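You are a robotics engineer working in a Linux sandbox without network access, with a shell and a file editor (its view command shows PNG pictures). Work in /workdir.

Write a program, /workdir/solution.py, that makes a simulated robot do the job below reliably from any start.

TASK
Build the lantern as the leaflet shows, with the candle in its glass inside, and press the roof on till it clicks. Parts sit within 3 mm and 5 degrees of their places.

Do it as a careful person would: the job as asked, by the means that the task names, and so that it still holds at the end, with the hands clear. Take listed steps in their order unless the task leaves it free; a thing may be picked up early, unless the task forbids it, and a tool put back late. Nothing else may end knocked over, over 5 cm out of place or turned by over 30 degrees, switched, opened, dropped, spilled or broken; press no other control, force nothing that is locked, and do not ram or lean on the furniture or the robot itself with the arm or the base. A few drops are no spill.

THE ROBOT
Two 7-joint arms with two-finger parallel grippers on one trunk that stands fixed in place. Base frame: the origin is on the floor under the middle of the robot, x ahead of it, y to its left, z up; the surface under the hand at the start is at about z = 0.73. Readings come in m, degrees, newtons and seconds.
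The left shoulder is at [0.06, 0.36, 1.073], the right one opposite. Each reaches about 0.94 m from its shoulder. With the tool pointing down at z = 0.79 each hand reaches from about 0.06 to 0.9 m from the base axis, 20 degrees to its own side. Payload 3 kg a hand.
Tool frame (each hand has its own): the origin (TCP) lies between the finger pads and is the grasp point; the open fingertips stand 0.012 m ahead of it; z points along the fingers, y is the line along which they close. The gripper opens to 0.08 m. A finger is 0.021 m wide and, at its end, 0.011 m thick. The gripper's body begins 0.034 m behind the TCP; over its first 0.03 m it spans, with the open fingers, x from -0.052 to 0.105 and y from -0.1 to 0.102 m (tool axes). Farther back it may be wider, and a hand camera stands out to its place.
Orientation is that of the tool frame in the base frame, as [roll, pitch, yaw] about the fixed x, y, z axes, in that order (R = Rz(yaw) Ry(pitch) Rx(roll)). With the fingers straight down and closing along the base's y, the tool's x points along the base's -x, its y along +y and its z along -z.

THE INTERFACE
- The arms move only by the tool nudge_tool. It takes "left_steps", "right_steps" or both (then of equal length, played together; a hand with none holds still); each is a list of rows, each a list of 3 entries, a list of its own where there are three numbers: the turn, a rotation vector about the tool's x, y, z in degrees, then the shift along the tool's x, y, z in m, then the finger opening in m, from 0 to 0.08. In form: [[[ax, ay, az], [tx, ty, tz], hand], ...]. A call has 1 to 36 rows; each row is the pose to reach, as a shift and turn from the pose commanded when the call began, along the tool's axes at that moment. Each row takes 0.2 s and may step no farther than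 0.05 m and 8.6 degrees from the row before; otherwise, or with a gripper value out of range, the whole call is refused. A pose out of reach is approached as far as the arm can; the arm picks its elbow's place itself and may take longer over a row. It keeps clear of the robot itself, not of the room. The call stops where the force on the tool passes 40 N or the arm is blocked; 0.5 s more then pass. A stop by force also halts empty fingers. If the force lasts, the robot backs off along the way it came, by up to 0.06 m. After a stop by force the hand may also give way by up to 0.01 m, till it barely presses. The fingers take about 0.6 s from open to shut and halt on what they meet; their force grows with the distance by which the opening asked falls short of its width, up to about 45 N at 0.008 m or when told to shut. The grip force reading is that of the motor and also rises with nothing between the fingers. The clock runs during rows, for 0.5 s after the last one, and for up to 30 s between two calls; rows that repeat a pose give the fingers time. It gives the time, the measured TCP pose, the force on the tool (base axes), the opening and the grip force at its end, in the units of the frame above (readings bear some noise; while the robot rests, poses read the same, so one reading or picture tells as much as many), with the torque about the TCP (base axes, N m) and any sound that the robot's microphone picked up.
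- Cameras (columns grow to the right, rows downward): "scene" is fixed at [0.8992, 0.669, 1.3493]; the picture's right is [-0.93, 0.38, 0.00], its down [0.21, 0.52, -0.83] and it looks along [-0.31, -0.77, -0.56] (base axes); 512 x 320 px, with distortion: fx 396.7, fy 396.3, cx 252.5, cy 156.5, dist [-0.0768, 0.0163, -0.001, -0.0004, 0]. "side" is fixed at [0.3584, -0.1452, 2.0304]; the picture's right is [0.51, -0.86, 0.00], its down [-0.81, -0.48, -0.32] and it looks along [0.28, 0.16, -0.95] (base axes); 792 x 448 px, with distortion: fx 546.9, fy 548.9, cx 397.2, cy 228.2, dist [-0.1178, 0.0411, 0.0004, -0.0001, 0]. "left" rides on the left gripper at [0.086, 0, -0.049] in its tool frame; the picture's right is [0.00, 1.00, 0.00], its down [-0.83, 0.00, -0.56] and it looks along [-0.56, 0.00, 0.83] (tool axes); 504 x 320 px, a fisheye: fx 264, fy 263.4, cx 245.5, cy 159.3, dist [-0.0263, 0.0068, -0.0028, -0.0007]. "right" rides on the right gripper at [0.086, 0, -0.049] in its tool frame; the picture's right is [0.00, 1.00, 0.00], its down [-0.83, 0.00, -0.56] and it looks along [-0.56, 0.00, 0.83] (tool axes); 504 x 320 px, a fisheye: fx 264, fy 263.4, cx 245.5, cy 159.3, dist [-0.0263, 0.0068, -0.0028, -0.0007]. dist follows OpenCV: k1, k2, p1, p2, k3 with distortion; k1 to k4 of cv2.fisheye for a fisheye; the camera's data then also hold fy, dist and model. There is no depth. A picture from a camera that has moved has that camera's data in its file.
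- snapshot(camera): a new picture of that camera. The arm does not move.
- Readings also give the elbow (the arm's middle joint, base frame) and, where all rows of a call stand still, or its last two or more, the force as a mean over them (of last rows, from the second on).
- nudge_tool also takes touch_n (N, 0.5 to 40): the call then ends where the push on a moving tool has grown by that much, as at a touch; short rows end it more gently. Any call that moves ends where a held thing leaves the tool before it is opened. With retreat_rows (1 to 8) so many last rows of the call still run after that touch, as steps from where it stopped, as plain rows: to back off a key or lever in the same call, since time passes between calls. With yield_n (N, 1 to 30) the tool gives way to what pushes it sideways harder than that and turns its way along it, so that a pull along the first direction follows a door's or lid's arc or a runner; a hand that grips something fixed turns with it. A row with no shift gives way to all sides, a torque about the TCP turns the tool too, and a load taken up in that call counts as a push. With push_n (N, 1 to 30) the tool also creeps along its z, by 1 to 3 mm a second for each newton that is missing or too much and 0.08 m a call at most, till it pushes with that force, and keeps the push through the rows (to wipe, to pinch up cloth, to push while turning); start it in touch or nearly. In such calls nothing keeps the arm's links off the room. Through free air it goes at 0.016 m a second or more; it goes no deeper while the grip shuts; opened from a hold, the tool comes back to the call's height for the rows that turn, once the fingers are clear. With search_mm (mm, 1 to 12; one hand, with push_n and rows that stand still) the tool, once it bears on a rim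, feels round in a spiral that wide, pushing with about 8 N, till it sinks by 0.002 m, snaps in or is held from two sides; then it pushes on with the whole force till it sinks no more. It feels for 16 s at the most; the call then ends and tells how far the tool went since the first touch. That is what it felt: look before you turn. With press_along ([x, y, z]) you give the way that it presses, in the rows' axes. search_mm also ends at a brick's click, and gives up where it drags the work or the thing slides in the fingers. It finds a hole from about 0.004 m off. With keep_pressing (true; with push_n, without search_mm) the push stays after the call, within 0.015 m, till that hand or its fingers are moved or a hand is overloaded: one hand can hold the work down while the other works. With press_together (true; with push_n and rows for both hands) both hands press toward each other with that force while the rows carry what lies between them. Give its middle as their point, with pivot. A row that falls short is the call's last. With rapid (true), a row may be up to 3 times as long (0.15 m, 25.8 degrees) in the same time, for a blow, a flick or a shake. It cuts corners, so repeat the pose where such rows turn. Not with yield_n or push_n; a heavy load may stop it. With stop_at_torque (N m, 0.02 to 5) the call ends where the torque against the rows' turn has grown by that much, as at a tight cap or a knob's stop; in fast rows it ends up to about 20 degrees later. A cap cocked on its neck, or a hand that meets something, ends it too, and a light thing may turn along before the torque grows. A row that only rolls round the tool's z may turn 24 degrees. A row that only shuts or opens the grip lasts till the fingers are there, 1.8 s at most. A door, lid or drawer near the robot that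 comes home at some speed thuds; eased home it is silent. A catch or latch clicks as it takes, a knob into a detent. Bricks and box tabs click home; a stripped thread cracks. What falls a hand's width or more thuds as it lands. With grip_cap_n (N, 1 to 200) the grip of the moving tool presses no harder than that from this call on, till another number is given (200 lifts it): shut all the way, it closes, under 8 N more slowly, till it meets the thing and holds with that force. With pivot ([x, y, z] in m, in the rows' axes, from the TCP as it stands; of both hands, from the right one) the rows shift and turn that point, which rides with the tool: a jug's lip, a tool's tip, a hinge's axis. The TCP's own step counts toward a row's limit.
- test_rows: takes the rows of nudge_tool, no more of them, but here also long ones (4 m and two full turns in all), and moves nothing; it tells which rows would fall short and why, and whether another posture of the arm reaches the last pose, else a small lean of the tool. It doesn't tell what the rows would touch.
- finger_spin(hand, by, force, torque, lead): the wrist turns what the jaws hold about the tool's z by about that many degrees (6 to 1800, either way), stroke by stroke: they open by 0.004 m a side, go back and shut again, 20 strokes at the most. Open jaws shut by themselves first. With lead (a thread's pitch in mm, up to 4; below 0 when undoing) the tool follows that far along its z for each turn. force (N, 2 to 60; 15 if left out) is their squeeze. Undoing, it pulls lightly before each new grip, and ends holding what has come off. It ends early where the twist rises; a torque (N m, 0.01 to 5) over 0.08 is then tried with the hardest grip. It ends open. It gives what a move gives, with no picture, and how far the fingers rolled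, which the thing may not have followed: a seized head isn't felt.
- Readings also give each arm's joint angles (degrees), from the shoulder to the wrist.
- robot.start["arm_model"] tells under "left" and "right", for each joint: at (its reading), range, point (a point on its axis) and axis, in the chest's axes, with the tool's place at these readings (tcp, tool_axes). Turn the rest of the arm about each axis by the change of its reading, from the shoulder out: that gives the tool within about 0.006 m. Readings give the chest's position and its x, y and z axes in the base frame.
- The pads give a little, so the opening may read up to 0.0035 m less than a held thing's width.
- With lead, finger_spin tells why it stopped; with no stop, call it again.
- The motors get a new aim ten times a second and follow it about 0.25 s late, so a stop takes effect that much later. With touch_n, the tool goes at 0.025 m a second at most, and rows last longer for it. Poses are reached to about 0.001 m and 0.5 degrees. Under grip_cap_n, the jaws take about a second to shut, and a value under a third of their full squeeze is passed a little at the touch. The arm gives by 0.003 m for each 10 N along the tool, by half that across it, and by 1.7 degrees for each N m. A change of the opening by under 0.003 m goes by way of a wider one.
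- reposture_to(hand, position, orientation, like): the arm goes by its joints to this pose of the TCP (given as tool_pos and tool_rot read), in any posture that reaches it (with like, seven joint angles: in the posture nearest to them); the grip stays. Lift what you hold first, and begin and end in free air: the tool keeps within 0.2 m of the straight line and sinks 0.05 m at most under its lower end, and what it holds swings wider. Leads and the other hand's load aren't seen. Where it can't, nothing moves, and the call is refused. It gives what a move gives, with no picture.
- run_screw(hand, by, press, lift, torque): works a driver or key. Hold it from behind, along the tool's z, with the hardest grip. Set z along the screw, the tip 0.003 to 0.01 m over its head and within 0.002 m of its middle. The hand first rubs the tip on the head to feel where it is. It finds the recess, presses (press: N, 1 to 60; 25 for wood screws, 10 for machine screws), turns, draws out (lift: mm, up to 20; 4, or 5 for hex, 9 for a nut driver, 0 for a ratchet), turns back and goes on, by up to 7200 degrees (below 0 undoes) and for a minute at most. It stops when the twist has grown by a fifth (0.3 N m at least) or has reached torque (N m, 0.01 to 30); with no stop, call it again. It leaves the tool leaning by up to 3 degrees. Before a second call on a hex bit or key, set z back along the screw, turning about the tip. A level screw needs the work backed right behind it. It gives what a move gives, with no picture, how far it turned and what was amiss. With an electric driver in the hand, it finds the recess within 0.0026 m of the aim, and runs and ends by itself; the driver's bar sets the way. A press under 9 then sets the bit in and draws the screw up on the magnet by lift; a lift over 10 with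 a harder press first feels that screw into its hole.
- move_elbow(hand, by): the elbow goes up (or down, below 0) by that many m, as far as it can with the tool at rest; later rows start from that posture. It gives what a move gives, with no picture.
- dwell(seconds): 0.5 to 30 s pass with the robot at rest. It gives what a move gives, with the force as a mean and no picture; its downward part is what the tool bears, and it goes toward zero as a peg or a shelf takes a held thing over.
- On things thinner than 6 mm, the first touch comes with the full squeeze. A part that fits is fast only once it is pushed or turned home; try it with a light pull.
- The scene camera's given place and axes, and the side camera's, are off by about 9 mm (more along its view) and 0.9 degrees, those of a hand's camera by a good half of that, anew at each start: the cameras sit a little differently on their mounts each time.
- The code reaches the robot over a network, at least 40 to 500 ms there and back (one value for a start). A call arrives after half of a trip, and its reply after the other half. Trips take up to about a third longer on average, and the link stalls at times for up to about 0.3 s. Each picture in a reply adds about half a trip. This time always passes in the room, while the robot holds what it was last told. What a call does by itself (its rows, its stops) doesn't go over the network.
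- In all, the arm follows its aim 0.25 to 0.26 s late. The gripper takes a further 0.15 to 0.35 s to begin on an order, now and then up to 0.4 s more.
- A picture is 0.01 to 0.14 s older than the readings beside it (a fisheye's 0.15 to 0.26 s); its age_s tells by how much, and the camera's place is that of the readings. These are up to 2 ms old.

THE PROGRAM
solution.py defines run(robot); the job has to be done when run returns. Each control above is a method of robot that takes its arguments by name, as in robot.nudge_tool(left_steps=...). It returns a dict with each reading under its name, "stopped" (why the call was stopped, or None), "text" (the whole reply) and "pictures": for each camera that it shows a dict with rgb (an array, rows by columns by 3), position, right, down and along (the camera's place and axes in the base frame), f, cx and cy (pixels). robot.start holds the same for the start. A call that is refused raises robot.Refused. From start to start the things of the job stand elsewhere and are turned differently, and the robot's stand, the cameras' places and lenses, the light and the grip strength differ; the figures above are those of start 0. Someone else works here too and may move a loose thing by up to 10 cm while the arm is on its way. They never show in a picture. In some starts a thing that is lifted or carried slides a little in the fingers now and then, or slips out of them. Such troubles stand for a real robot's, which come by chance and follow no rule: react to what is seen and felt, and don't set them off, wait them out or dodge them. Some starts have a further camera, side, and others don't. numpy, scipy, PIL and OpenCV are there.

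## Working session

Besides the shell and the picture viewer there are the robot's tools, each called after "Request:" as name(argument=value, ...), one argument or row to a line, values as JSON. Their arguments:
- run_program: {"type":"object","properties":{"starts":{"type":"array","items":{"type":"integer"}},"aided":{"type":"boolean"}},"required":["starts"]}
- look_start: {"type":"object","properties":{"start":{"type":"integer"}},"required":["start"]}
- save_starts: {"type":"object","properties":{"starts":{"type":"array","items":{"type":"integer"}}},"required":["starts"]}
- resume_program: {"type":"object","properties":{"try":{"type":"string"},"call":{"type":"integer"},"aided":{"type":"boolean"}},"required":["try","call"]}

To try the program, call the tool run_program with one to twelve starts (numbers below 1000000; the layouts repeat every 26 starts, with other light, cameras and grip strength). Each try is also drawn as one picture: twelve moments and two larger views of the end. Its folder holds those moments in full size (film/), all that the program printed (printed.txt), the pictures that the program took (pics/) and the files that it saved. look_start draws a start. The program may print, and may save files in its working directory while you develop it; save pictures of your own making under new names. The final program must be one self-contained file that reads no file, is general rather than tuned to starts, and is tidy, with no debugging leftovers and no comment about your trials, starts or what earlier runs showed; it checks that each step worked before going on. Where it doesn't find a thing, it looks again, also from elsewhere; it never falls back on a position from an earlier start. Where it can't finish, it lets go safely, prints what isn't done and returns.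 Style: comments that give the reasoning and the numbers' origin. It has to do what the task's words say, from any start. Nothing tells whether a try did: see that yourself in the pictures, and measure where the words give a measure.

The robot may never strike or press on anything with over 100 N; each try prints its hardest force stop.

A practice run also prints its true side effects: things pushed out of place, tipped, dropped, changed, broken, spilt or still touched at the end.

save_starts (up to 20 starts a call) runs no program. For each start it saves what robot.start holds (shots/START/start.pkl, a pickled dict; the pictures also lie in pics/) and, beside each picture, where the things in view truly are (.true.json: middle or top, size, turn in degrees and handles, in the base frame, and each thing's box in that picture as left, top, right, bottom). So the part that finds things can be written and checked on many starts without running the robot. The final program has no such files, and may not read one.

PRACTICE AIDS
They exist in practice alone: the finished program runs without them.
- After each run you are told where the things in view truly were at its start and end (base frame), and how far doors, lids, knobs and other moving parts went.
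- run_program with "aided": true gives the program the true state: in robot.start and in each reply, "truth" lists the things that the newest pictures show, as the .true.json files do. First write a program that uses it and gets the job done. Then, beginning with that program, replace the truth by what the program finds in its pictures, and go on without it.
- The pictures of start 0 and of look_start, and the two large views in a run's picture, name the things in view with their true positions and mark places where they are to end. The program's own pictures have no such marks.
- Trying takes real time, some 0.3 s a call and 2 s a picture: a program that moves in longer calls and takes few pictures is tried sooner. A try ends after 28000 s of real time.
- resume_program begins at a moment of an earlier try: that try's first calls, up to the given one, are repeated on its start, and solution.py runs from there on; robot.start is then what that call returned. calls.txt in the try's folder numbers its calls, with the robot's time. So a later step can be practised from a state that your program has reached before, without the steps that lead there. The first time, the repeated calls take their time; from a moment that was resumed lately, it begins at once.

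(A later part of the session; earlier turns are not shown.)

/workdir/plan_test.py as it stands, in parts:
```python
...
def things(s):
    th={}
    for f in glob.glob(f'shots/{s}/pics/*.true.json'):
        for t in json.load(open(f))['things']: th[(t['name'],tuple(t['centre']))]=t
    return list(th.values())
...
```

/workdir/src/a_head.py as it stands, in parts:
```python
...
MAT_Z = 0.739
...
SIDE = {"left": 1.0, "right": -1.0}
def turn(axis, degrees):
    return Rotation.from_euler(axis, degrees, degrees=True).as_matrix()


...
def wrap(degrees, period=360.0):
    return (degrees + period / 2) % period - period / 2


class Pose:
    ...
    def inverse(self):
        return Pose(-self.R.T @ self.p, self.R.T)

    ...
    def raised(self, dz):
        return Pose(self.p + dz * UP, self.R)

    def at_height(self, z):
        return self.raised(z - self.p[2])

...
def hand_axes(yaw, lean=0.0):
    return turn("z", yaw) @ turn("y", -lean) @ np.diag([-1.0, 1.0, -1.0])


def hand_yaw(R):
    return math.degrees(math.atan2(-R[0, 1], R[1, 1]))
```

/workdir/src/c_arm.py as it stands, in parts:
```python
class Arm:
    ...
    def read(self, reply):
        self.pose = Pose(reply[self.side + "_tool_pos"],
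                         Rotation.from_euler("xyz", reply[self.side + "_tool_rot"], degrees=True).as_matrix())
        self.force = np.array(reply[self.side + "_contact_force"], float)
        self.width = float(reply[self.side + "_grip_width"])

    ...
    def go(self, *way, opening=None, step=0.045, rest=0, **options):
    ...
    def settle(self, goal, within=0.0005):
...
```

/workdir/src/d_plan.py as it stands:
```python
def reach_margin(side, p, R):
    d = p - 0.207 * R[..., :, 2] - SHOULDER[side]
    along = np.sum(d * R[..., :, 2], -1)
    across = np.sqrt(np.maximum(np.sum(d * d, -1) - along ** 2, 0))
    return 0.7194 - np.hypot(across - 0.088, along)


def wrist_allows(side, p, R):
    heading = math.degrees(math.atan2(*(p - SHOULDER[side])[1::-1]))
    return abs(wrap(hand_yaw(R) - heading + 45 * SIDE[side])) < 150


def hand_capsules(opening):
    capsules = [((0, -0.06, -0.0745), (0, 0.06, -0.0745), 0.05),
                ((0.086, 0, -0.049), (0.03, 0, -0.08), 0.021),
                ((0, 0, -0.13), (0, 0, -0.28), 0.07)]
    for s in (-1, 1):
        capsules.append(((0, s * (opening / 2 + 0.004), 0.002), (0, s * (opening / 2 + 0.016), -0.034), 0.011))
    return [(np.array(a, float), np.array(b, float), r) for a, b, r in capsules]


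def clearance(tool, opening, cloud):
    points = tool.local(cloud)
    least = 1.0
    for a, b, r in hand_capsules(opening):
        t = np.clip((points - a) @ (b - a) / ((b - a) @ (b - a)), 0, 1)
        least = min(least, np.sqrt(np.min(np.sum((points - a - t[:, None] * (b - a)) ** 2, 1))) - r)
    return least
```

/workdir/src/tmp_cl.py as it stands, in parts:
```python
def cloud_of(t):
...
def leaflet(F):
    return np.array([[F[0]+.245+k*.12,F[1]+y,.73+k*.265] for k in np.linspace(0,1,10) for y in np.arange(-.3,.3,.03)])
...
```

View /workdir/v/r7_0.png

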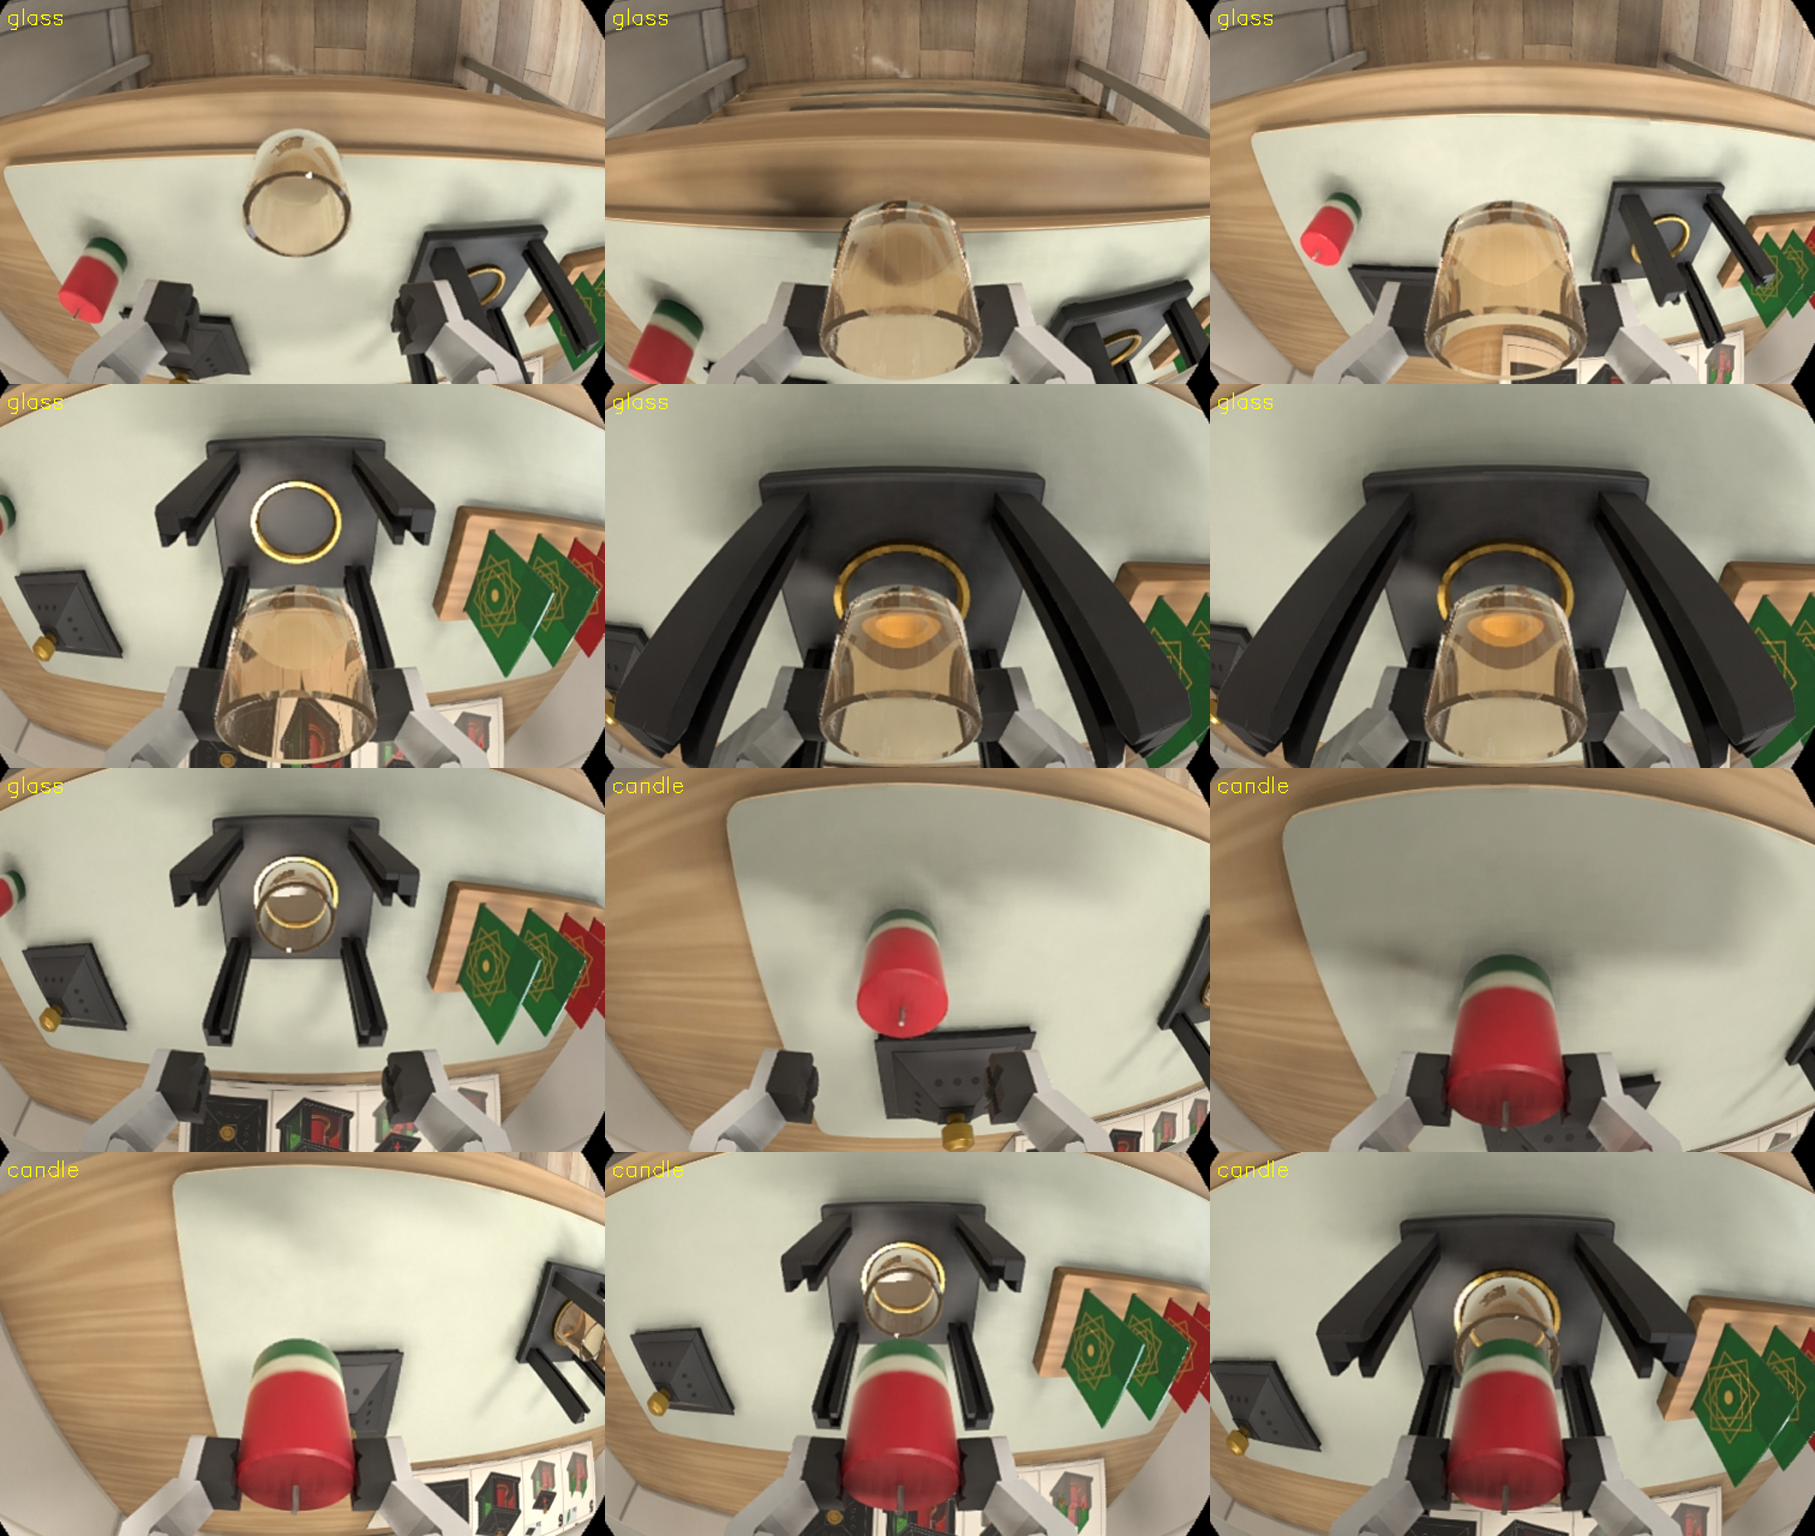

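View /workdir/v/r7_1.png

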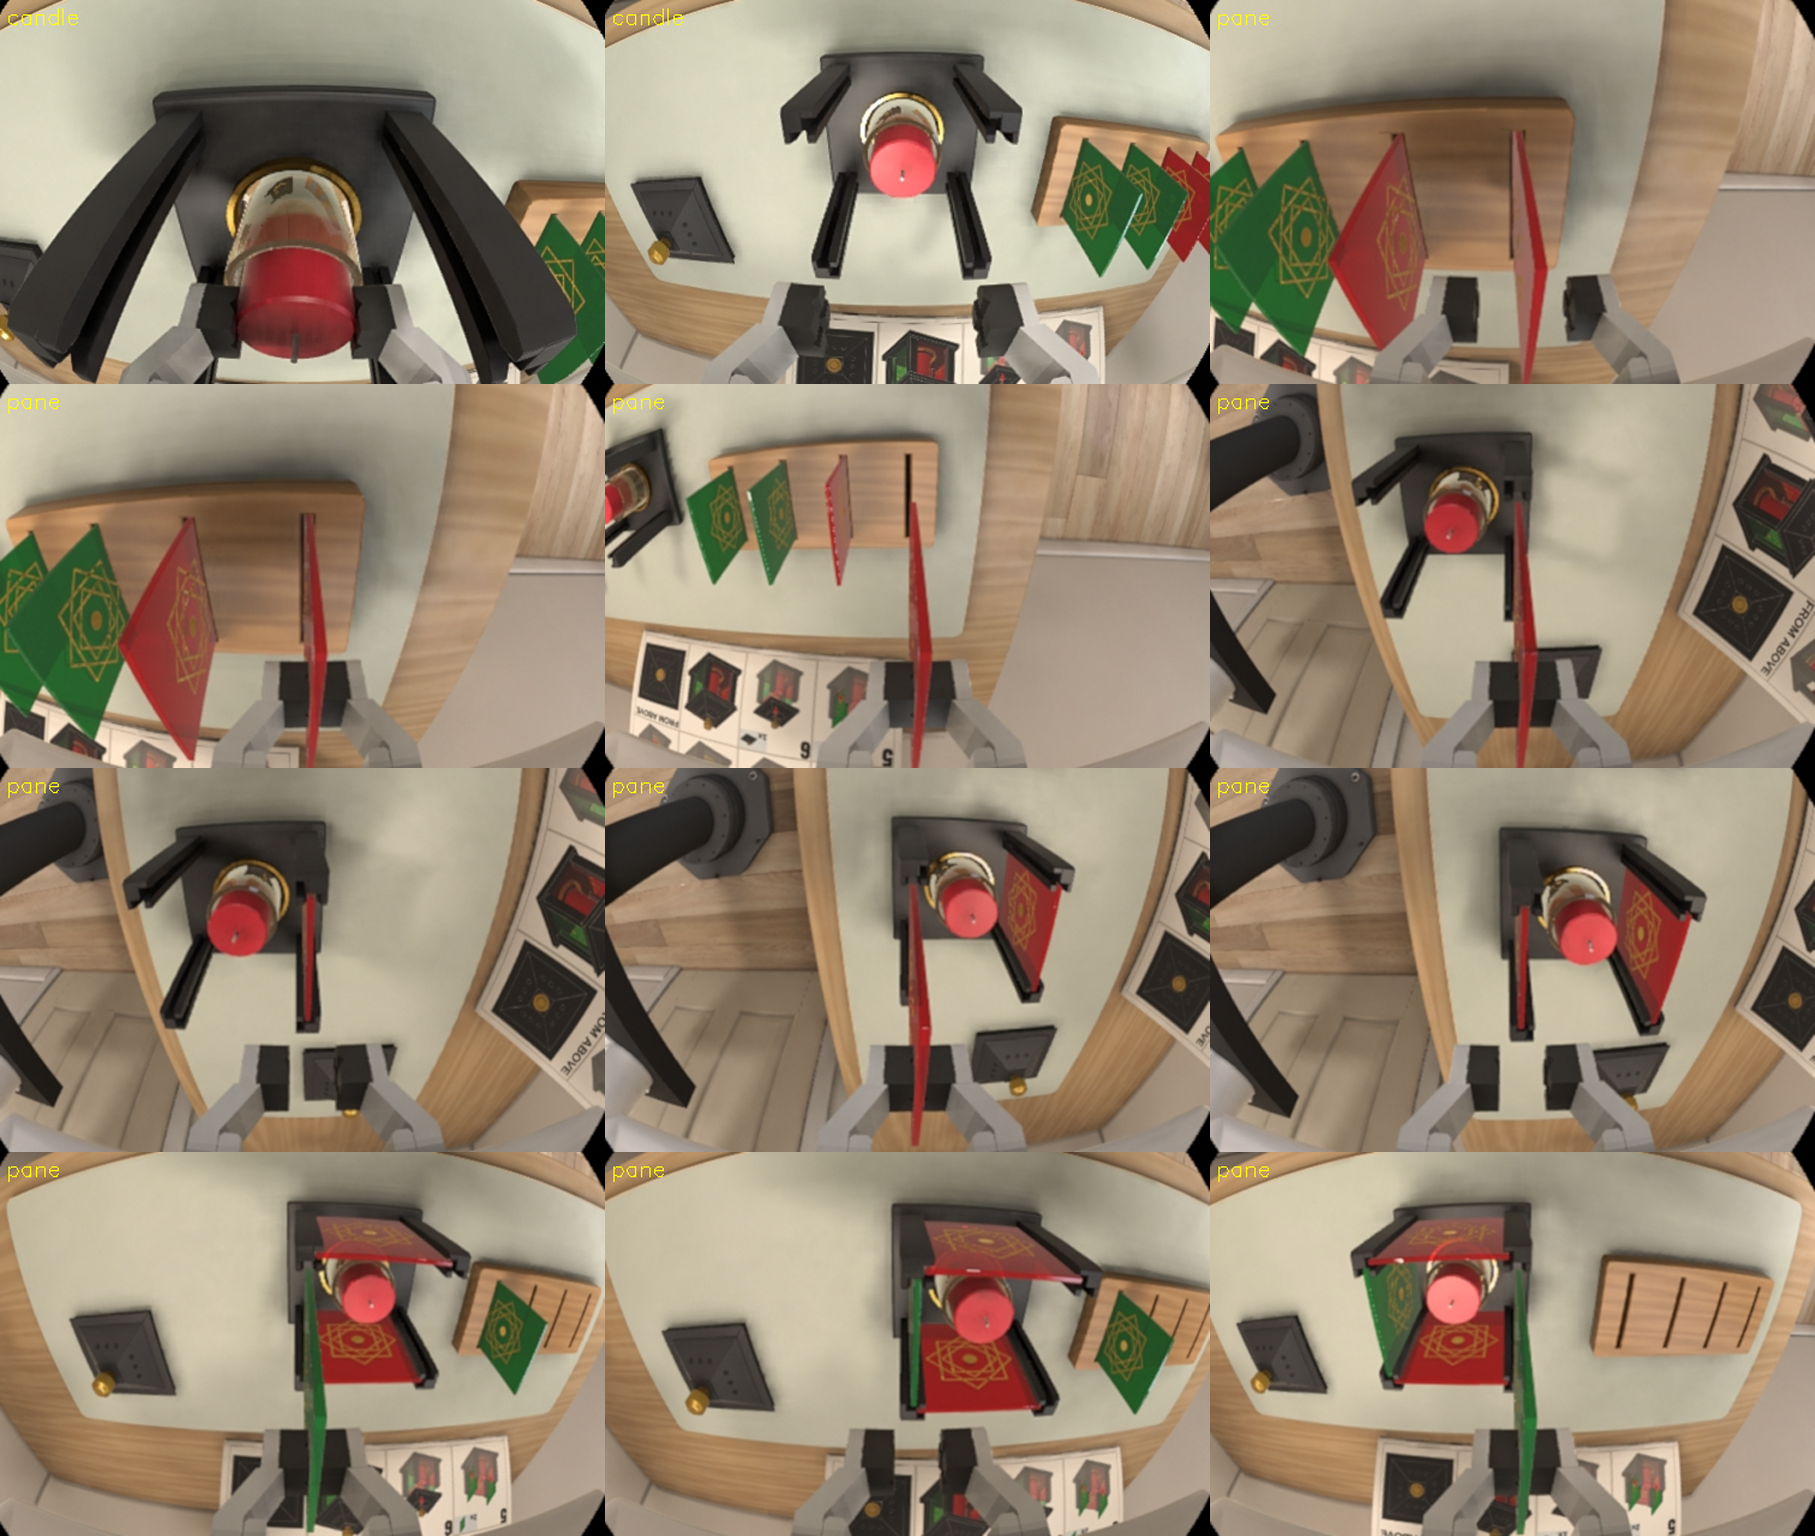

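View /workdir/v/r7_2.png

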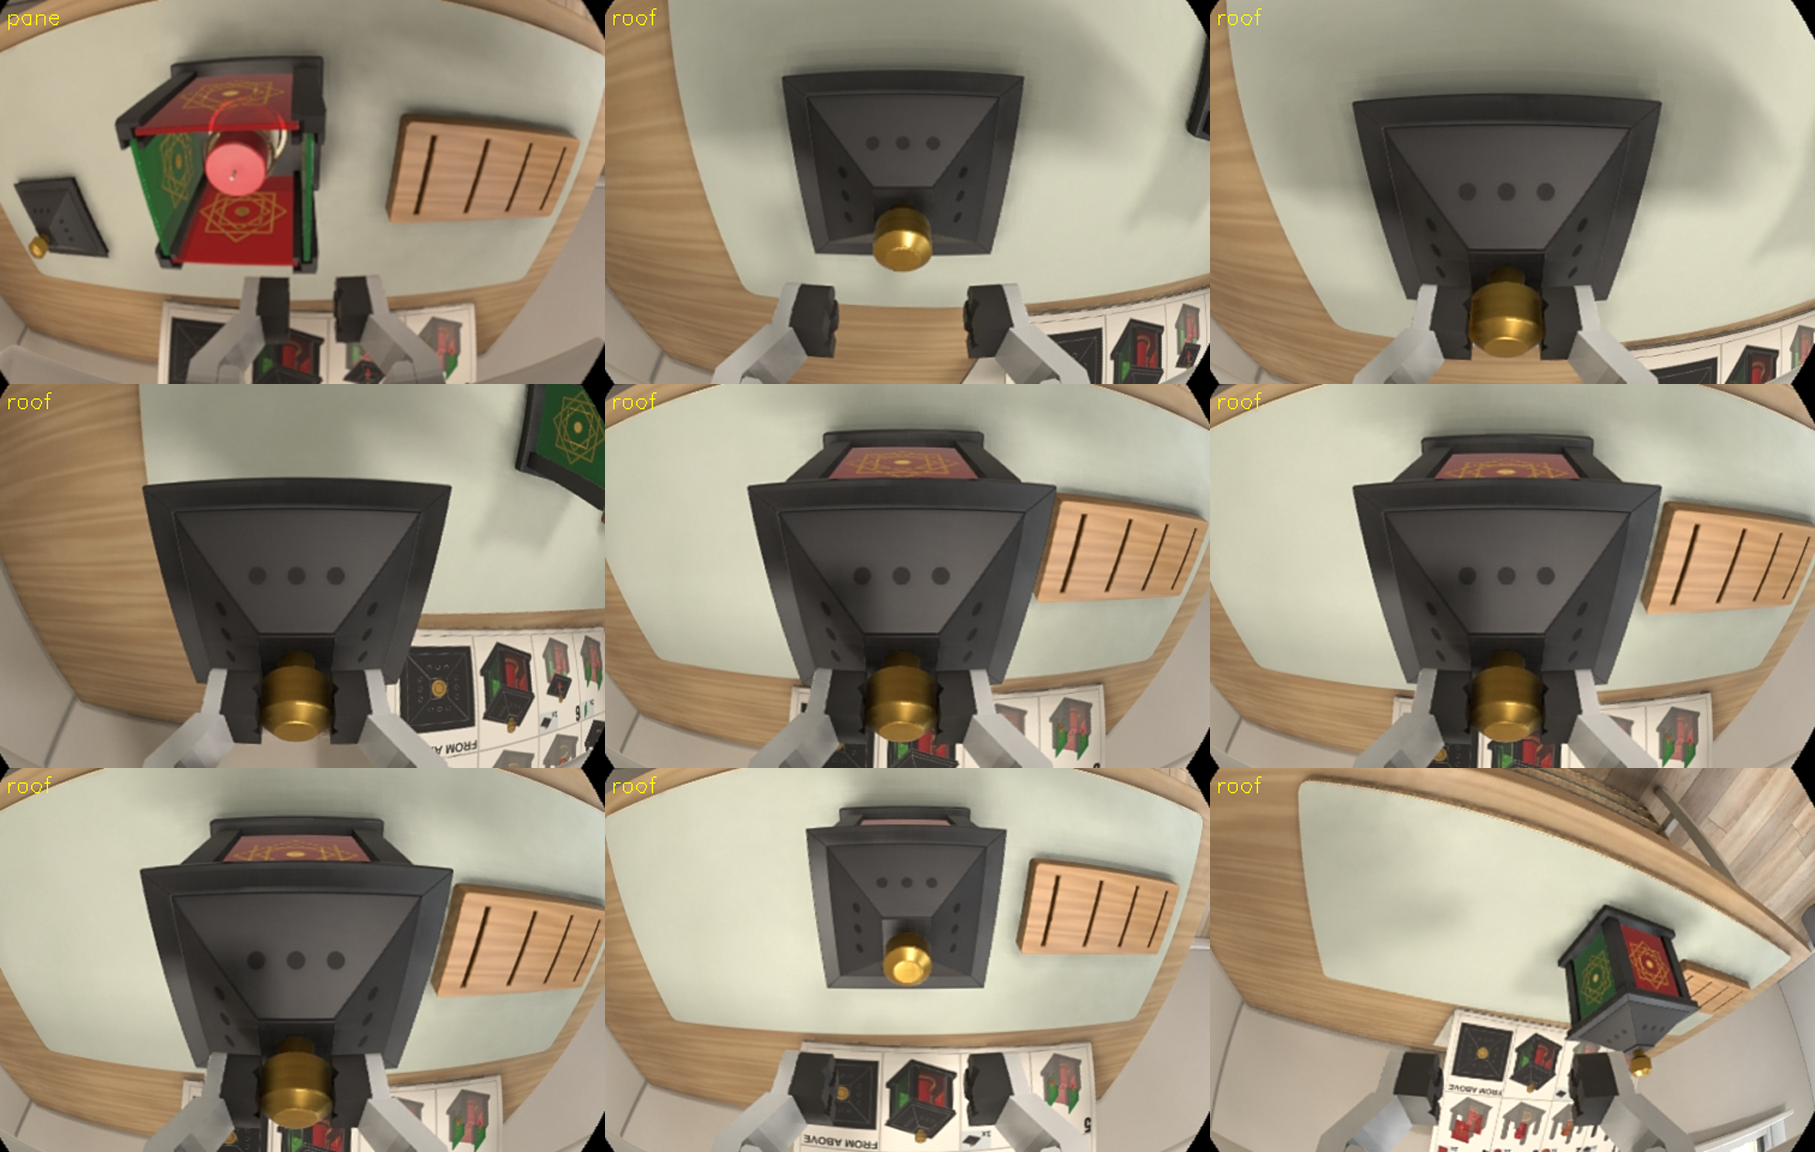

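```bash
cd /workdir; python - <<'E'
exec(open('plan_test.py').read().split("if __name__")[0])
for s in range(26):
    T=things(s); d={t['name'].split()[-1]:t for t in T}
    print(s,' '.join(f"{n[0]}({d[n]['centre'][0]:.3f},{d[n]['centre'][1]:.3f},{d[n]['foot_top_z'][0]})" for n in('frame','glass','candle','roof')))
import pickle
st=pickle.load(open('shots/0/start.pkl','rb')); print(st.keys()); print({k:(v if k!='rgb' else v.shape) for k,v in st['pictures']['left'].items()})
print(open('shots/0/pics/000_left.true.json').read()[:900])
E
tail -30 runs/007_start20/printed.txt
```

```text
0 f(0.680,-0.020,0.739) g(0.796,0.071,0.739) c(0.611,-0.236,0.739) r(0.827,-0.123,0.739)
1 f(0.730,0.030,0.739) g(0.700,-0.199,0.739) c(0.832,0.007,0.739) r(0.819,-0.210,0.739)
2 f(0.680,-0.020,0.739) g(0.809,-0.023,0.739) c(0.642,-0.151,0.739) r(0.789,-0.224,0.739)
3 f(0.680,-0.020,0.739) g(0.592,-0.158,0.739) c(0.794,-0.093,0.739) r(0.728,-0.258,0.739)
4 f(0.730,-0.070,0.739) g(0.721,-0.271,0.739) c(0.647,-0.310,0.739) r(0.854,-0.294,0.739)
5 f(0.680,-0.020,0.739) g(0.637,-0.320,0.739) c(0.845,-0.250,0.739) r(0.823,0.003,0.739)
6 f(0.680,-0.070,0.739) g(0.834,-0.022,0.739) c(0.627,-0.335,0.739) r(0.751,-0.224,0.739)
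7 f(0.680,0.030,0.739) g(0.651,-0.226,0.739) c(0.778,-0.196,0.739) r(0.837,0.002,0.739)
8 f(0.680,-0.020,0.739) g(0.682,-0.337,0.739) c(0.865,-0.047,0.739) r(0.839,-0.204,0.739)
9 f(0.680,-0.070,0.739) g(0.850,-0.037,0.739) c(0.595,-0.253,0.739) r(0.754,-0.302,0.739)
10 f(0.680,-0.020,0.739) g(0.769,-0.098,0.739) c(0.617,-0.246,0.739) r(0.826,-0.261,0.739)
11 f(0.680,-0.020,0.739) g(0.597,-0.224,0.739) c(0.817,-0.076,0.739) r(0.766,-0.249,0.739)
12 f(0.680,-0.020,0.739) g(0.695,-0.131,0.739) c(0.801,-0.089,0.739) r(0.803,-0.266,0.739)
13 f(0.680,0.030,0.739) g(0.634,-0.218,0.739) c(0.592,-0.028,0.739) r(0.778,-0.254,0.739)
14 f(0.680,-0.070,0.739) g(0.613,-0.382,0.739) c(0.841,-0.229,0.739) r(0.802,-0.344,0.739)
15 f(0.680,-0.070,0.739) g(0.681,-0.246,0.739) c(0.649,-0.358,0.739) r(0.839,-0.311,0.739)
16 f(0.680,-0.020,0.739) g(0.784,0.066,0.739) c(0.748,-0.136,0.739) r(0.824,-0.258,0.739)
17 f(0.680,-0.020,0.739) g(0.812,-0.258,0.739) c(0.659,-0.305,0.739) r(0.819,-0.087,0.739)
18 f(0.780,0.080,0.739) g(0.709,0.182,0.739) c(0.760,-0.058,0.739) r(0.857,-0.051,0.739)
19 f(0.730,-0.070,0.739) g(0.617,-0.025,0.728) c(0.638,-0.135,0.739) r(0.879,-0.087,0.739)
20 f(0.680,-0.020,0.739) g(0.588,-0.148,0.739) c(0.656,-0.285,0.739) r(0.773,-0.249,0.739)
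21 f(0.730,0.030,0.739) g(0.728,-0.067,0.739) c(0.725,-0.162,0.739) r(0.826,-0.232,0.739)
22 f(0.680,0.080,0.739) g(0.589,-0.030,0.739) c(0.783,0.045,0.739) r(0.722,-0.190,0.739)
23 f(0.680,-0.020,0.739) g(0.847,-0.048,0.739) c(0.633,-0.289,0.739) r(0.775,-0.168,0.739)
24 f(0.680,-0.070,0.739) g(0.846,-0.009,0.739) c(0.805,-0.162,0.739) r(0.833,-0.271,0.739)
25 f(0.680,0.030,0.739) g(0.592,-0.256,0.739) c(0.773,-0.250,0.739) r(0.823,-0.073,0.739)
dict_keys(['stopped', 'text', 't', 'left_tool_pos', 'left_tool_rot', 'left_contact_force', 'left_torque', 'left_grip_width', 'left_grasp_force', 'left_joint angles', 'left_elbow', 'right_tool_pos', 'right_tool_rot', 'right_contact_force', 'right_torque', 'right_grip_width', 'right_grasp_force', 'right_joint angles', 'right_elbow', 'chest position', 'chest axes', 'pictures', 'arm_model'])
{'position': array([0.5399, 0.292 , 1.1493]), 'right': array([0.0011, 1.    , 0.0016]), 'down': array([ 0.8276, -0.0018,  0.5614]), 'along': array([ 5.614e-01,  7.000e-04, -8.276e-01]), 'f': 264.0, 'cx': 245.5, 'cy': 159.3, 'fy': 263.4, 'dist': array([-0.0263,  0.0068, -0.0028, -0.0007]), 'model': 'fisheye', 'age_s': 0.19, 'rgb': (320, 504, 3)}
{"time_s": 0.0, "things": [{"name": "amber votive glass", "centre": [0.796, 0.071, 0.759], "size": [0.044, 0.044, 0.04], "yaw": -148.0, "tilt": 0, "foot_top_z": [0.739, 0.779], "box": [119, 142, 145, 173]}, {"name": "striped votive candle", "centre": [0.611, -0.236, 0.77], "size": [0.034, 0.034, 0.061], "yaw": 78.0, "tilt": 0, "foot_top_z": [0.739, 0.8], "box": [-12, 74, 15, 102]}, {"name": "lantern pane", "centre": [0.715, 0.267, 0.783], "size": [0.071, 0.003, 0.089], "yaw": 0.0, "tilt": 2, "foot_top_z": [0.739, 0.828], "box": [231, 94, 235, 157]}, {"name": "lantern pane", "centre": [0.715, 0.167, 0.783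], "size": [0.071, 0.003, 0.089], "yaw": 0.0, "tilt": 2, "foot_top_z": [0.739, 0.828], "box": [158, 95, 177, 157]}, {"name": "lantern pane", "centre": [0.715, 0.217, 0.783], "size": [0.071, 0.003, 0.089], "yaw": 0.0, "tilt": 2, "foot_top_z": [0.739, 0.828], "box": [193, 94, 206, 157]}, {"
r 201.7 at [ 773.5 -252.4  794.4] err [ 0.5 -3.4 -0.6] F [-0.1 -0.4 -0.2] T [-0.02, 0.03, -0.03] w 0.0405 gf 0.0  ['stops so far: 1, the hardest at 40 N']
r 203.0 at [ 773.4 -252.4  794.5] err [ 0.4 -3.4 -0.5] F [-0.3 -0.4  0.3] T [0.01, 0.0, 0.04] w 0.0405 gf 0.1  ['stops so far: 1, the hardest at 40 N']
r 204.1 at [ 773.5 -250.7  794.6] err [ 0.8 -4.1 -0.8] F [-0.8 -0.4 -0.1] T [-0.02, 0.02, 0.0] w 0.0405 gf 0.0  ['stops so far: 1, the hardest at 40 N']
r 205.2 at [ 773.5 -249.3  794.4] err [ 1.1 -3.9 -1.2] F [ 1.   0.9 -0.5] T [-0.01, 0.01, -0.02] w 0.0405 gf 0.0  ['stops so far: 1, the hardest at 40 N']
r 206.3 at [ 772.8 -248.8  795.5] err [ 0.8 -3.6 -0.6] F [ 0.5  0.8 -0.4] T [-0.03, 0.01, 0.02] w 0.0405 gf 0.1  ['stops so far: 1, the hardest at 40 N']
r 208.2 at [ 772.8 -248.7  795.4] err [ 0.8 -3.5 -0.7] F [-0.6 -0.1 -0.3] T [0.04, 0.05, 0.02] w 0.0203 gf 22.5  ['stops so far: 1, the hardest at 40 N']
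r 210.4 at [ 776.  -250.9  916.9] err [ 3.  -1.9 -3.1] F [-1.1  0.3 -0.8] T [-0.01, 0.0, -0.01] w 0.0203 gf 23.0  ['stops so far: 1, the hardest at 40 N']
r 212.8 at [680.3 -21.7 917.2] err [ 0.3 -1.7 -2.8] F [-0.4 -0.8 -1.4] T [0.04, -0.02, 0.02] w 0.0203 gf 22.8  ['stops so far: 1, the hardest at 40 N']
r 214.1 at [680.5 -21.2 902. ] err [ 0.5 -1.2 -3. ] F [ 0.1  0.4 -1.6] T [0.01, 0.01, 0.01] w 0.0203 gf 22.8  ['stops so far: 1, the hardest at 40 N']
r 215.2 at [680.5 -21.3 905. ] err [ 0.8 -2.1 -2.1] F [ 0.3  0.  -0.9] T [-0.01, 0.03, -0.03] w 0.0203 gf 22.7  ['stops so far: 1, the hardest at 40 N']
r 216.2 at [681.1 -20.4 905.5] err [ 1.8 -2.1 -1.6] F [-0.4 -0.1 -1.9] T [0.01, 0.0, 0.0] w 0.0203 gf 23.3  ['stops so far: 1, the hardest at 40 N']
r 217.3 at [679.6 -20.4 905.7] err [ 1.1 -2.4 -1.1] F [-0.3 -0.1 -1.5] T [0.01, -0.02, -0.02] w 0.0203 gf 23.2  ['stops so far: 1, the hardest at 40 N']
r 218.4 at [680.9 -20.4 905.4] err [ 2.1 -2.7 -0.9] F [-0.7 -0.3 -2.3] T [0.01, 0.0, 0.02] w 0.0203 gf 22.9  ['stops so far: 1, the hardest at 40 N']
r 221.3 at [679.7 -19.9 890.5] err [0. 0. 0.] F [ 0.5 -0.4 -3.2] T [0.04, 0.02, 0.01] w 0.0203 gf 23.2 stopped in row 9 (right hand): the force on the tool changed by as much as was asked; the commanded pose now lies on the row's line, as far along as the tool got ['heard: snap', 'stops so far: 1, the hardest at 40 N', "stopped in row 9 (right hand): the force on the tool changed by as much as was asked; the commanded pose now lies on the row's line, as far along as the tool got"]
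r 222.8 at [679.7 -19.9 890.5] err [0. 0. 0.] F [ 0.9  0.4 -4.1] T [0.02, -0.01, 0.03] w 0.0203 gf 22.9  ['stops so far: 1, the hardest at 40 N']
r 224.6 at [679.5 -20.1 890.6] err [-0.2 -0.2  1.1] F [ 1.2  1.6 -2.6] T [0.0, 0.01, 0.01] w 0.0203 gf 23.2  ['stops so far: 1, the hardest at 40 N']
r 226.1 at [679.7 -20.  890.5] err [ 0.  -0.1  2. ] F [ 1.4  0.8 -0.3] T [0.02, 0.0, -0.04] w 0.0203 gf 23.1  ['stops so far: 1, the hardest at 40 N']
r 227.6 at [679.7 -20.  890.5] err [ 0.  -0.1  3. ] F [-0.7 -0.6  1.9] T [-0.03, 0.04, -0.01] w 0.0203 gf 22.7  ['stops so far: 1, the hardest at 40 N']
r 229.1 at [679.8 -20.  890.5] err [ 0.1 -0.1  4. ] F [-1.  -0.2  4.4] T [0.04, 0.07, 0.01] w 0.0203 gf 22.9  ['stops so far: 1, the hardest at 40 N']
r 230.6 at [679.8 -20.  890.5] err [ 0.1 -0.1  5. ] F [-1.5 -1.4  6.2] T [-0.04, 0.04, 0.02] w 0.0203 gf 23.2  ['stops so far: 1, the hardest at 40 N']
r 232.1 at [679.8 -20.  890.5] err [0. 0. 0.] F [-1.7 -1.1  7.5] T [-0.05, 0.08, 0.02] w 0.0203 gf 23.2  ['stops so far: 1, the hardest at 40 N']
r 233.6 at [679.8 -20.  890.5] err [0. 0. 1.] F [-3.8 -0.5  9.6] T [0.03, 0.0, -0.05] w 0.0203 gf 22.9  ['stops so far: 1, the hardest at 40 N']
r 235.1 at [679.9 -19.9 890.5] err [0.1 0.1 2. ] F [-5.7 -1.  11.1] T [0.02, 0.07, -0.02] w 0.0203 gf 23.5  ['stops so far: 1, the hardest at 40 N']
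r 236.5 at [679.9 -19.9 890.5] err [0.1 0.1 3. ] F [-4.6 -3.5 13.4] T [-0.02, 0.03, 0.02] w 0.0203 gf 23.5  ['stops so far: 1, the hardest at 40 N']
r 238.1 at [680.  -19.8 890.4] err [0.2 0.2 3.9] F [-6.6 -3.2 15. ] T [-0.03, 0.05, -0.05] w 0.0203 gf 22.9  ['stops so far: 1, the hardest at 40 N']
r 239.8 at [680.6 -19.7 889.5] err [0.8 0.3 4. ] F [-6.1 -3.4 14.7] T [-0.05, -0.01, 0.0] w 0.0203 gf 22.9  ['stops so far: 1, the hardest at 40 N']
r 241.2 at [680.6 -19.7 889.3] err [0.8 0.3 4.8] F [-4.5 -1.2 15.3] T [-0.06, 0.05, 0.01] w 0.0203 gf 23.0  ['stops so far: 1, the hardest at 40 N']
r 244.1 at [680.6 -19.7 889.3] err [0.8 0.3 4.8] F [ 0.2  0.1 -0.1] T [-0.02, -0.03, -0.01] w 0.0403 gf 0.1  ['stops so far: 1, the hardest at 40 N']
r 245.7 at [681.8 -22.6 955.6] err [ 1.8 -2.6 -4.4] F [-0.2 -0.4 -0.6] T [-0.01, 0.01, -0.04] w 0.0403 gf 0.1  ['stops so far: 1, the hardest at 40 N']
r 249.1 at [ 550.7 -201.3  945.3] err [ 0.7 -1.3 -4.7] F [0.1 0.5 0.4] T [0.01, 0.02, 0.0] w 0.0403 gf 0.1  ['stops so far: 1, the hardest at 40 N']
```

```bash
cd /workdir; cat > src/exp1.py <<'E'
import pickle, os
np.set_printoptions(suppress=True, linewidth=200)
MOUNT = Pose([0.086, 0, -0.049], Rotation.from_euler('xyz', [-34.2, 0, 90], degrees=True).as_matrix())
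SEEN = {}; PICS = []; LASTT = ['']
def kind(t): return t['name'].split()[-1]
def fmt(t): return f"{kind(t)}{np.round(np.array(t['centre'])*1e3).astype(int).tolist()}y{t['yaw']:.0f}t{t['tilt']:.0f}".replace(' ', '')
TR = [[]]
def LOG(arm, r):
    extra = [l for l in r['text'].split('\n') if not l.startswith(('left_', 'right_', 'chest', 't:', 'stops so far')) and 'allow a turn' not in l]
    now = [fmt(t) for t in r.get('truth', [])]
    new = [n for n in now if n not in SEEN]
    for n in now: SEEN[n] = 1
    if r.get('truth'): TR[0] = r['truth']
    print('   ', arm.side[0], r['t'], np.round(arm.pose.p*1e3, 1), 'F', arm.force, 'w', arm.width, r[arm.side+'_grasp_force'], extra or '', ' '.join(new))
def tpose(t):
    return Pose([t['centre'][0], t['centre'][1], t['centre'][2]-t['size'][2]/2], turn('z', t['yaw']))
def cloud_at(t):
    c = cloud_of(t)
    return c+[0, 0, t['foot_top_z'][0]-MAT_Z] if len(c) else c
def run(robot):
    A = {s: Arm(robot, s) for s in SIDE}
    W = {}
    def absorb(T):
        for t in T:
            if kind(t) != 'pane': W[kind(t)] = t
    absorb(robot.start['truth'])
    for t in robot.start['truth']: SEEN[fmt(t)] = 1
    print(' '.join(SEEN))
    def shot(a, tag):
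        r = robot.snapshot(camera=a.side); absorb(r['truth']); TR[0] = r['truth']
        pic = dict(r['pictures'][a.side])
        PICS.append(dict(tag=tag, side=a.side, pic=pic, truth=r['truth'], tools={s: (b.pose.p.copy(), b.pose.R.copy(), b.width) for s, b in A.items()}))
        new = [fmt(t) for t in r['truth'] if fmt(t) not in SEEN]
        for n in new: SEEN[n] = 1
        print('  shot', len(PICS)-1, tag, a.side, ' '.join(new))
    def save(): pickle.dump(PICS, open('log.pkl', 'wb'))
    def ok(side, q, m=0.008): return reach_margin(side, q.p, q.R) > m and wrist_allows(side, q.p, q.R)
    def travel(a, q, z=0.92, **kw):
        z = max(z, min(a.aim.p[2], q.p[2]))
        a.go(a.aim.at_height(max(z, a.aim.p[2])), q.at_height(max(z, q.p[2])), q, rest=3, **kw)
    def looking(p, d, yaw, lean):
        R = hand_axes(yaw, lean); return Pose(p-d*(R@MOUNT.R[:, 2])-R@MOUNT.p, R)
    def park(a): travel(a, Pose([0.5, 0.42*SIDE[a.side], 1.0], hand_axes(0)))
    def observe(o, tag):
        F = tpose(W['frame']); q = looking(F.p+[0, 0, 0.11], 0.33, -45*SIDE[o.side], 25)
        travel(o, q, opening=0.0); shot(o, tag)
    def world(skip):
        F = W['frame']['centre']
        return np.vstack([cloud_at(t) for n, t in W.items() if n != skip]+[leaflet(F)]+[cloud_of(dict(name='pane', centre=[F0[0]+.035, F0[1]+.137+.05*k, 0], yaw=0)) for k in range(4)])
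    def best(part, h, opening, targets, cloud, leans, yaws=range(-180, 180, 5), sides=SIDE, round_=False):
        cloud = cloud[np.linalg.norm(cloud[:, :2]-part.p[:2], axis=1) < .22]; cloud = np.vstack([cloud, [0, 0, 0]]); out = []
        for side in sides:
            for yaw in yaws:
                for lean in leans:
                    G = Pose([0, 0, h], hand_axes(yaw, lean)); q = part@G
                    if not (ok(side, q) and ok(side, q.raised(.11))): continue
                    c = clearance(q, opening, cloud)
                    if c < 0: continue
                    for T in targets:
                        e = T@(Pose([0, 0, h], hand_axes(0, lean)) if round_ else G)
                        if ok(side, e, .004) and ok(side, e.raised(.1), .004):
                            m = min(reach_margin(side, q.p, q.R), reach_margin(side, e.p, e.R))
                            out.append((min(c, .012)*1e3+min(m, .03)*100-abs(lean)*.15-(abs(hand_yaw(q.R))+abs(hand_yaw(e.R)))*.01, side, q, e))
        return max(out, key=lambda o: o[0])[1:] if out else None
    try:
        for s, pts in (('right', [(0.62, -0.27), (0.66, -0.05)]), ('left', [(0.66, 0.27), (0.62, 0.07)])):
            park(A['left' if s == 'right' else 'right'])
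            for x, y in pts:
                R = hand_axes(0, -10); travel(A[s], Pose(np.array([x, y, 1.08])-R@MOUNT.p, R), opening=0.08); shot(A[s], 'survey')
        F0 = np.array(W['frame']['centre'])
        for s in ('left', 'right'):
            a = A[s]; F = tpose(W['frame'])
            V = []
            for yaw in np.array([-100, -50, 0, 45])*SIDE[s]:
                for lean in (0, 10, -10, 20, -20):
                    q = looking(F.p+[0, 0, 0.045], 0.22, yaw, lean)
                    if ok(s, q) and q.p[2] > 0.87: V.append(q); break
            for q in V: travel(a, q, 0.88); shot(a, 'calib')
            park(a)
        def fetch(name, a, q, opening, cap):
            travel(a, q.raised(0.045), opening=opening); shot(a, name+' hover')
            return q
        def carry(name, a, q, e, cap, up, opening):
            o = A['left' if a.side == 'right' else 'right']
            a.settle(q.raised(0.02)); a.go(a.aim.raised(-0.02), step=0.01, rest=1, touch_n=8); a.settle(q)
            a.go(opening=0.0, grip_cap_n=cap, rest=3); shot(a, name+' gripped')
            a.go(a.aim.raised(0.02), step=0.01, rest=1)
            a.go(a.aim.raised(0.03), rest=1)
            a.go(a.aim.at_height(e.p[2]+up+0.01), rest=3); shot(a, name+' lifted')
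            if a.width < 0.001: return False
            mid = Pose((a.aim.p+e.p+[0, 0, up+.01])/2, a.aim.R); a.go(mid)
            a.go(e.raised(up+0.01)); a.settle(e.raised(up)); a.go(rest=2); shot(a, name+' above')
            observe(o, name+' observed')
            return a.width > 0.001
        for name, h, opening, zt, cap in (('glass', 0.044, 0.058, 0.025, 25), ('candle', 0.055, 0.048, 0.0175, 200), ('pane', 0.079, .03, 0, 200), ('pane', 0.079, .03, 1, 200), ('pane', 0.079, .03, 2, 200), ('pane', 0.079, .03, 3, 200), ('roof', 0.056, 0.04, 0.095, 200)):
            print('=====', name)
            for attempt in range(3):
                F = tpose(W['frame']); F.R = turn('z', wrap(W['frame']['yaw'], 90))
                if name == 'pane':
                    slot = 3-zt; part = Pose([F0[0]+.035, F0[1]+.1365+.05*slot, MAT_Z])
                    off, ty = [((.039, 0), 90), ((-.039, 0), 90), ((0, -.039), 0), ((0, .039), 0)][zt]
                    plan = best(part, h, opening, [F@Pose([*off, .0115], turn('z', ty+k)) for k in (0, 180)], np.array([[0, 0, 0.]]), range(-25, 26, 5), (0, 180), ['left'])
                else:
                    if W[name]['tilt'] > 25: print('TIPPED'); break
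                    part = tpose(W[name]); targets = [F@Pose([0, 0, zt], turn('z', k)) for k in (0, 90, 180, 270)]
                    plan = best(part, h, opening, targets, world(name), [0] if name != 'roof' else range(-25, 36, 5), round_=name != 'roof')
                if plan is None: print('NO PLAN'); break
                side, q, e = plan; a = A[side]; o = A['left' if side == 'right' else 'right']
                print('plan', side, np.round(hand_yaw(q.R)), np.round(180-q.tilt), np.round(hand_yaw(e.R)))
                park(o); travel(a, q.raised(0.045), opening=opening); shot(a, name+' hover')
                if name != 'pane' and np.linalg.norm(tpose(W[name]).p-part.p) > 0.003: print('MOVED'); continue
                up = dict(glass=0.09, candle=0.095, pane=0.098, roof=0.02)[name]
                if not carry(name, a, q, e, cap, up, opening):
                    print('LOST'); travel(a, a.aim.raised(0.05), opening=0.06); shot(a, name+' lost')
                    if name == 'pane': break
                    continue
                F2 = tpose(W['frame'])
                if np.linalg.norm(F2.p-F.p) > 0.002:
                    print('FRAME MOVED'); F2.R = turn('z', wrap(W['frame']['yaw'], 90)); e = F2@F.inverse()@e; a.settle(e.raised(up))
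                if name in ('glass', 'candle'):
                    a.go(a.aim.raised(-up+0.03), step=0.02, touch_n=5); a.settle(e.raised(0.03)); a.go(rest=2); shot(a, name+' low')
                    a.go(a.aim.raised(-0.03), step=0.003, touch_n=3, rest=1)
                else:
                    a.go(a.aim.raised(-up-0.005), step=0.004, touch_n=5)
                a.go(rest=3); shot(a, name+' down'); shot(o, name+' down')
                a.go(opening=a.width+0.012, rest=2); a.go(a.aim.at_height(0.9 if name != 'roof' else 0.95), rest=3); shot(a, name+' after'); shot(o, name+' after')
                break
            save()
        for a in A.values(): park(a)
    finally:
        save()
E
cat src/a_head.py src/c_arm.py src/d_plan.py src/tmp_cl.py src/exp1.py > solution.py; python -c "import solution"
```

```text
(no output)
```

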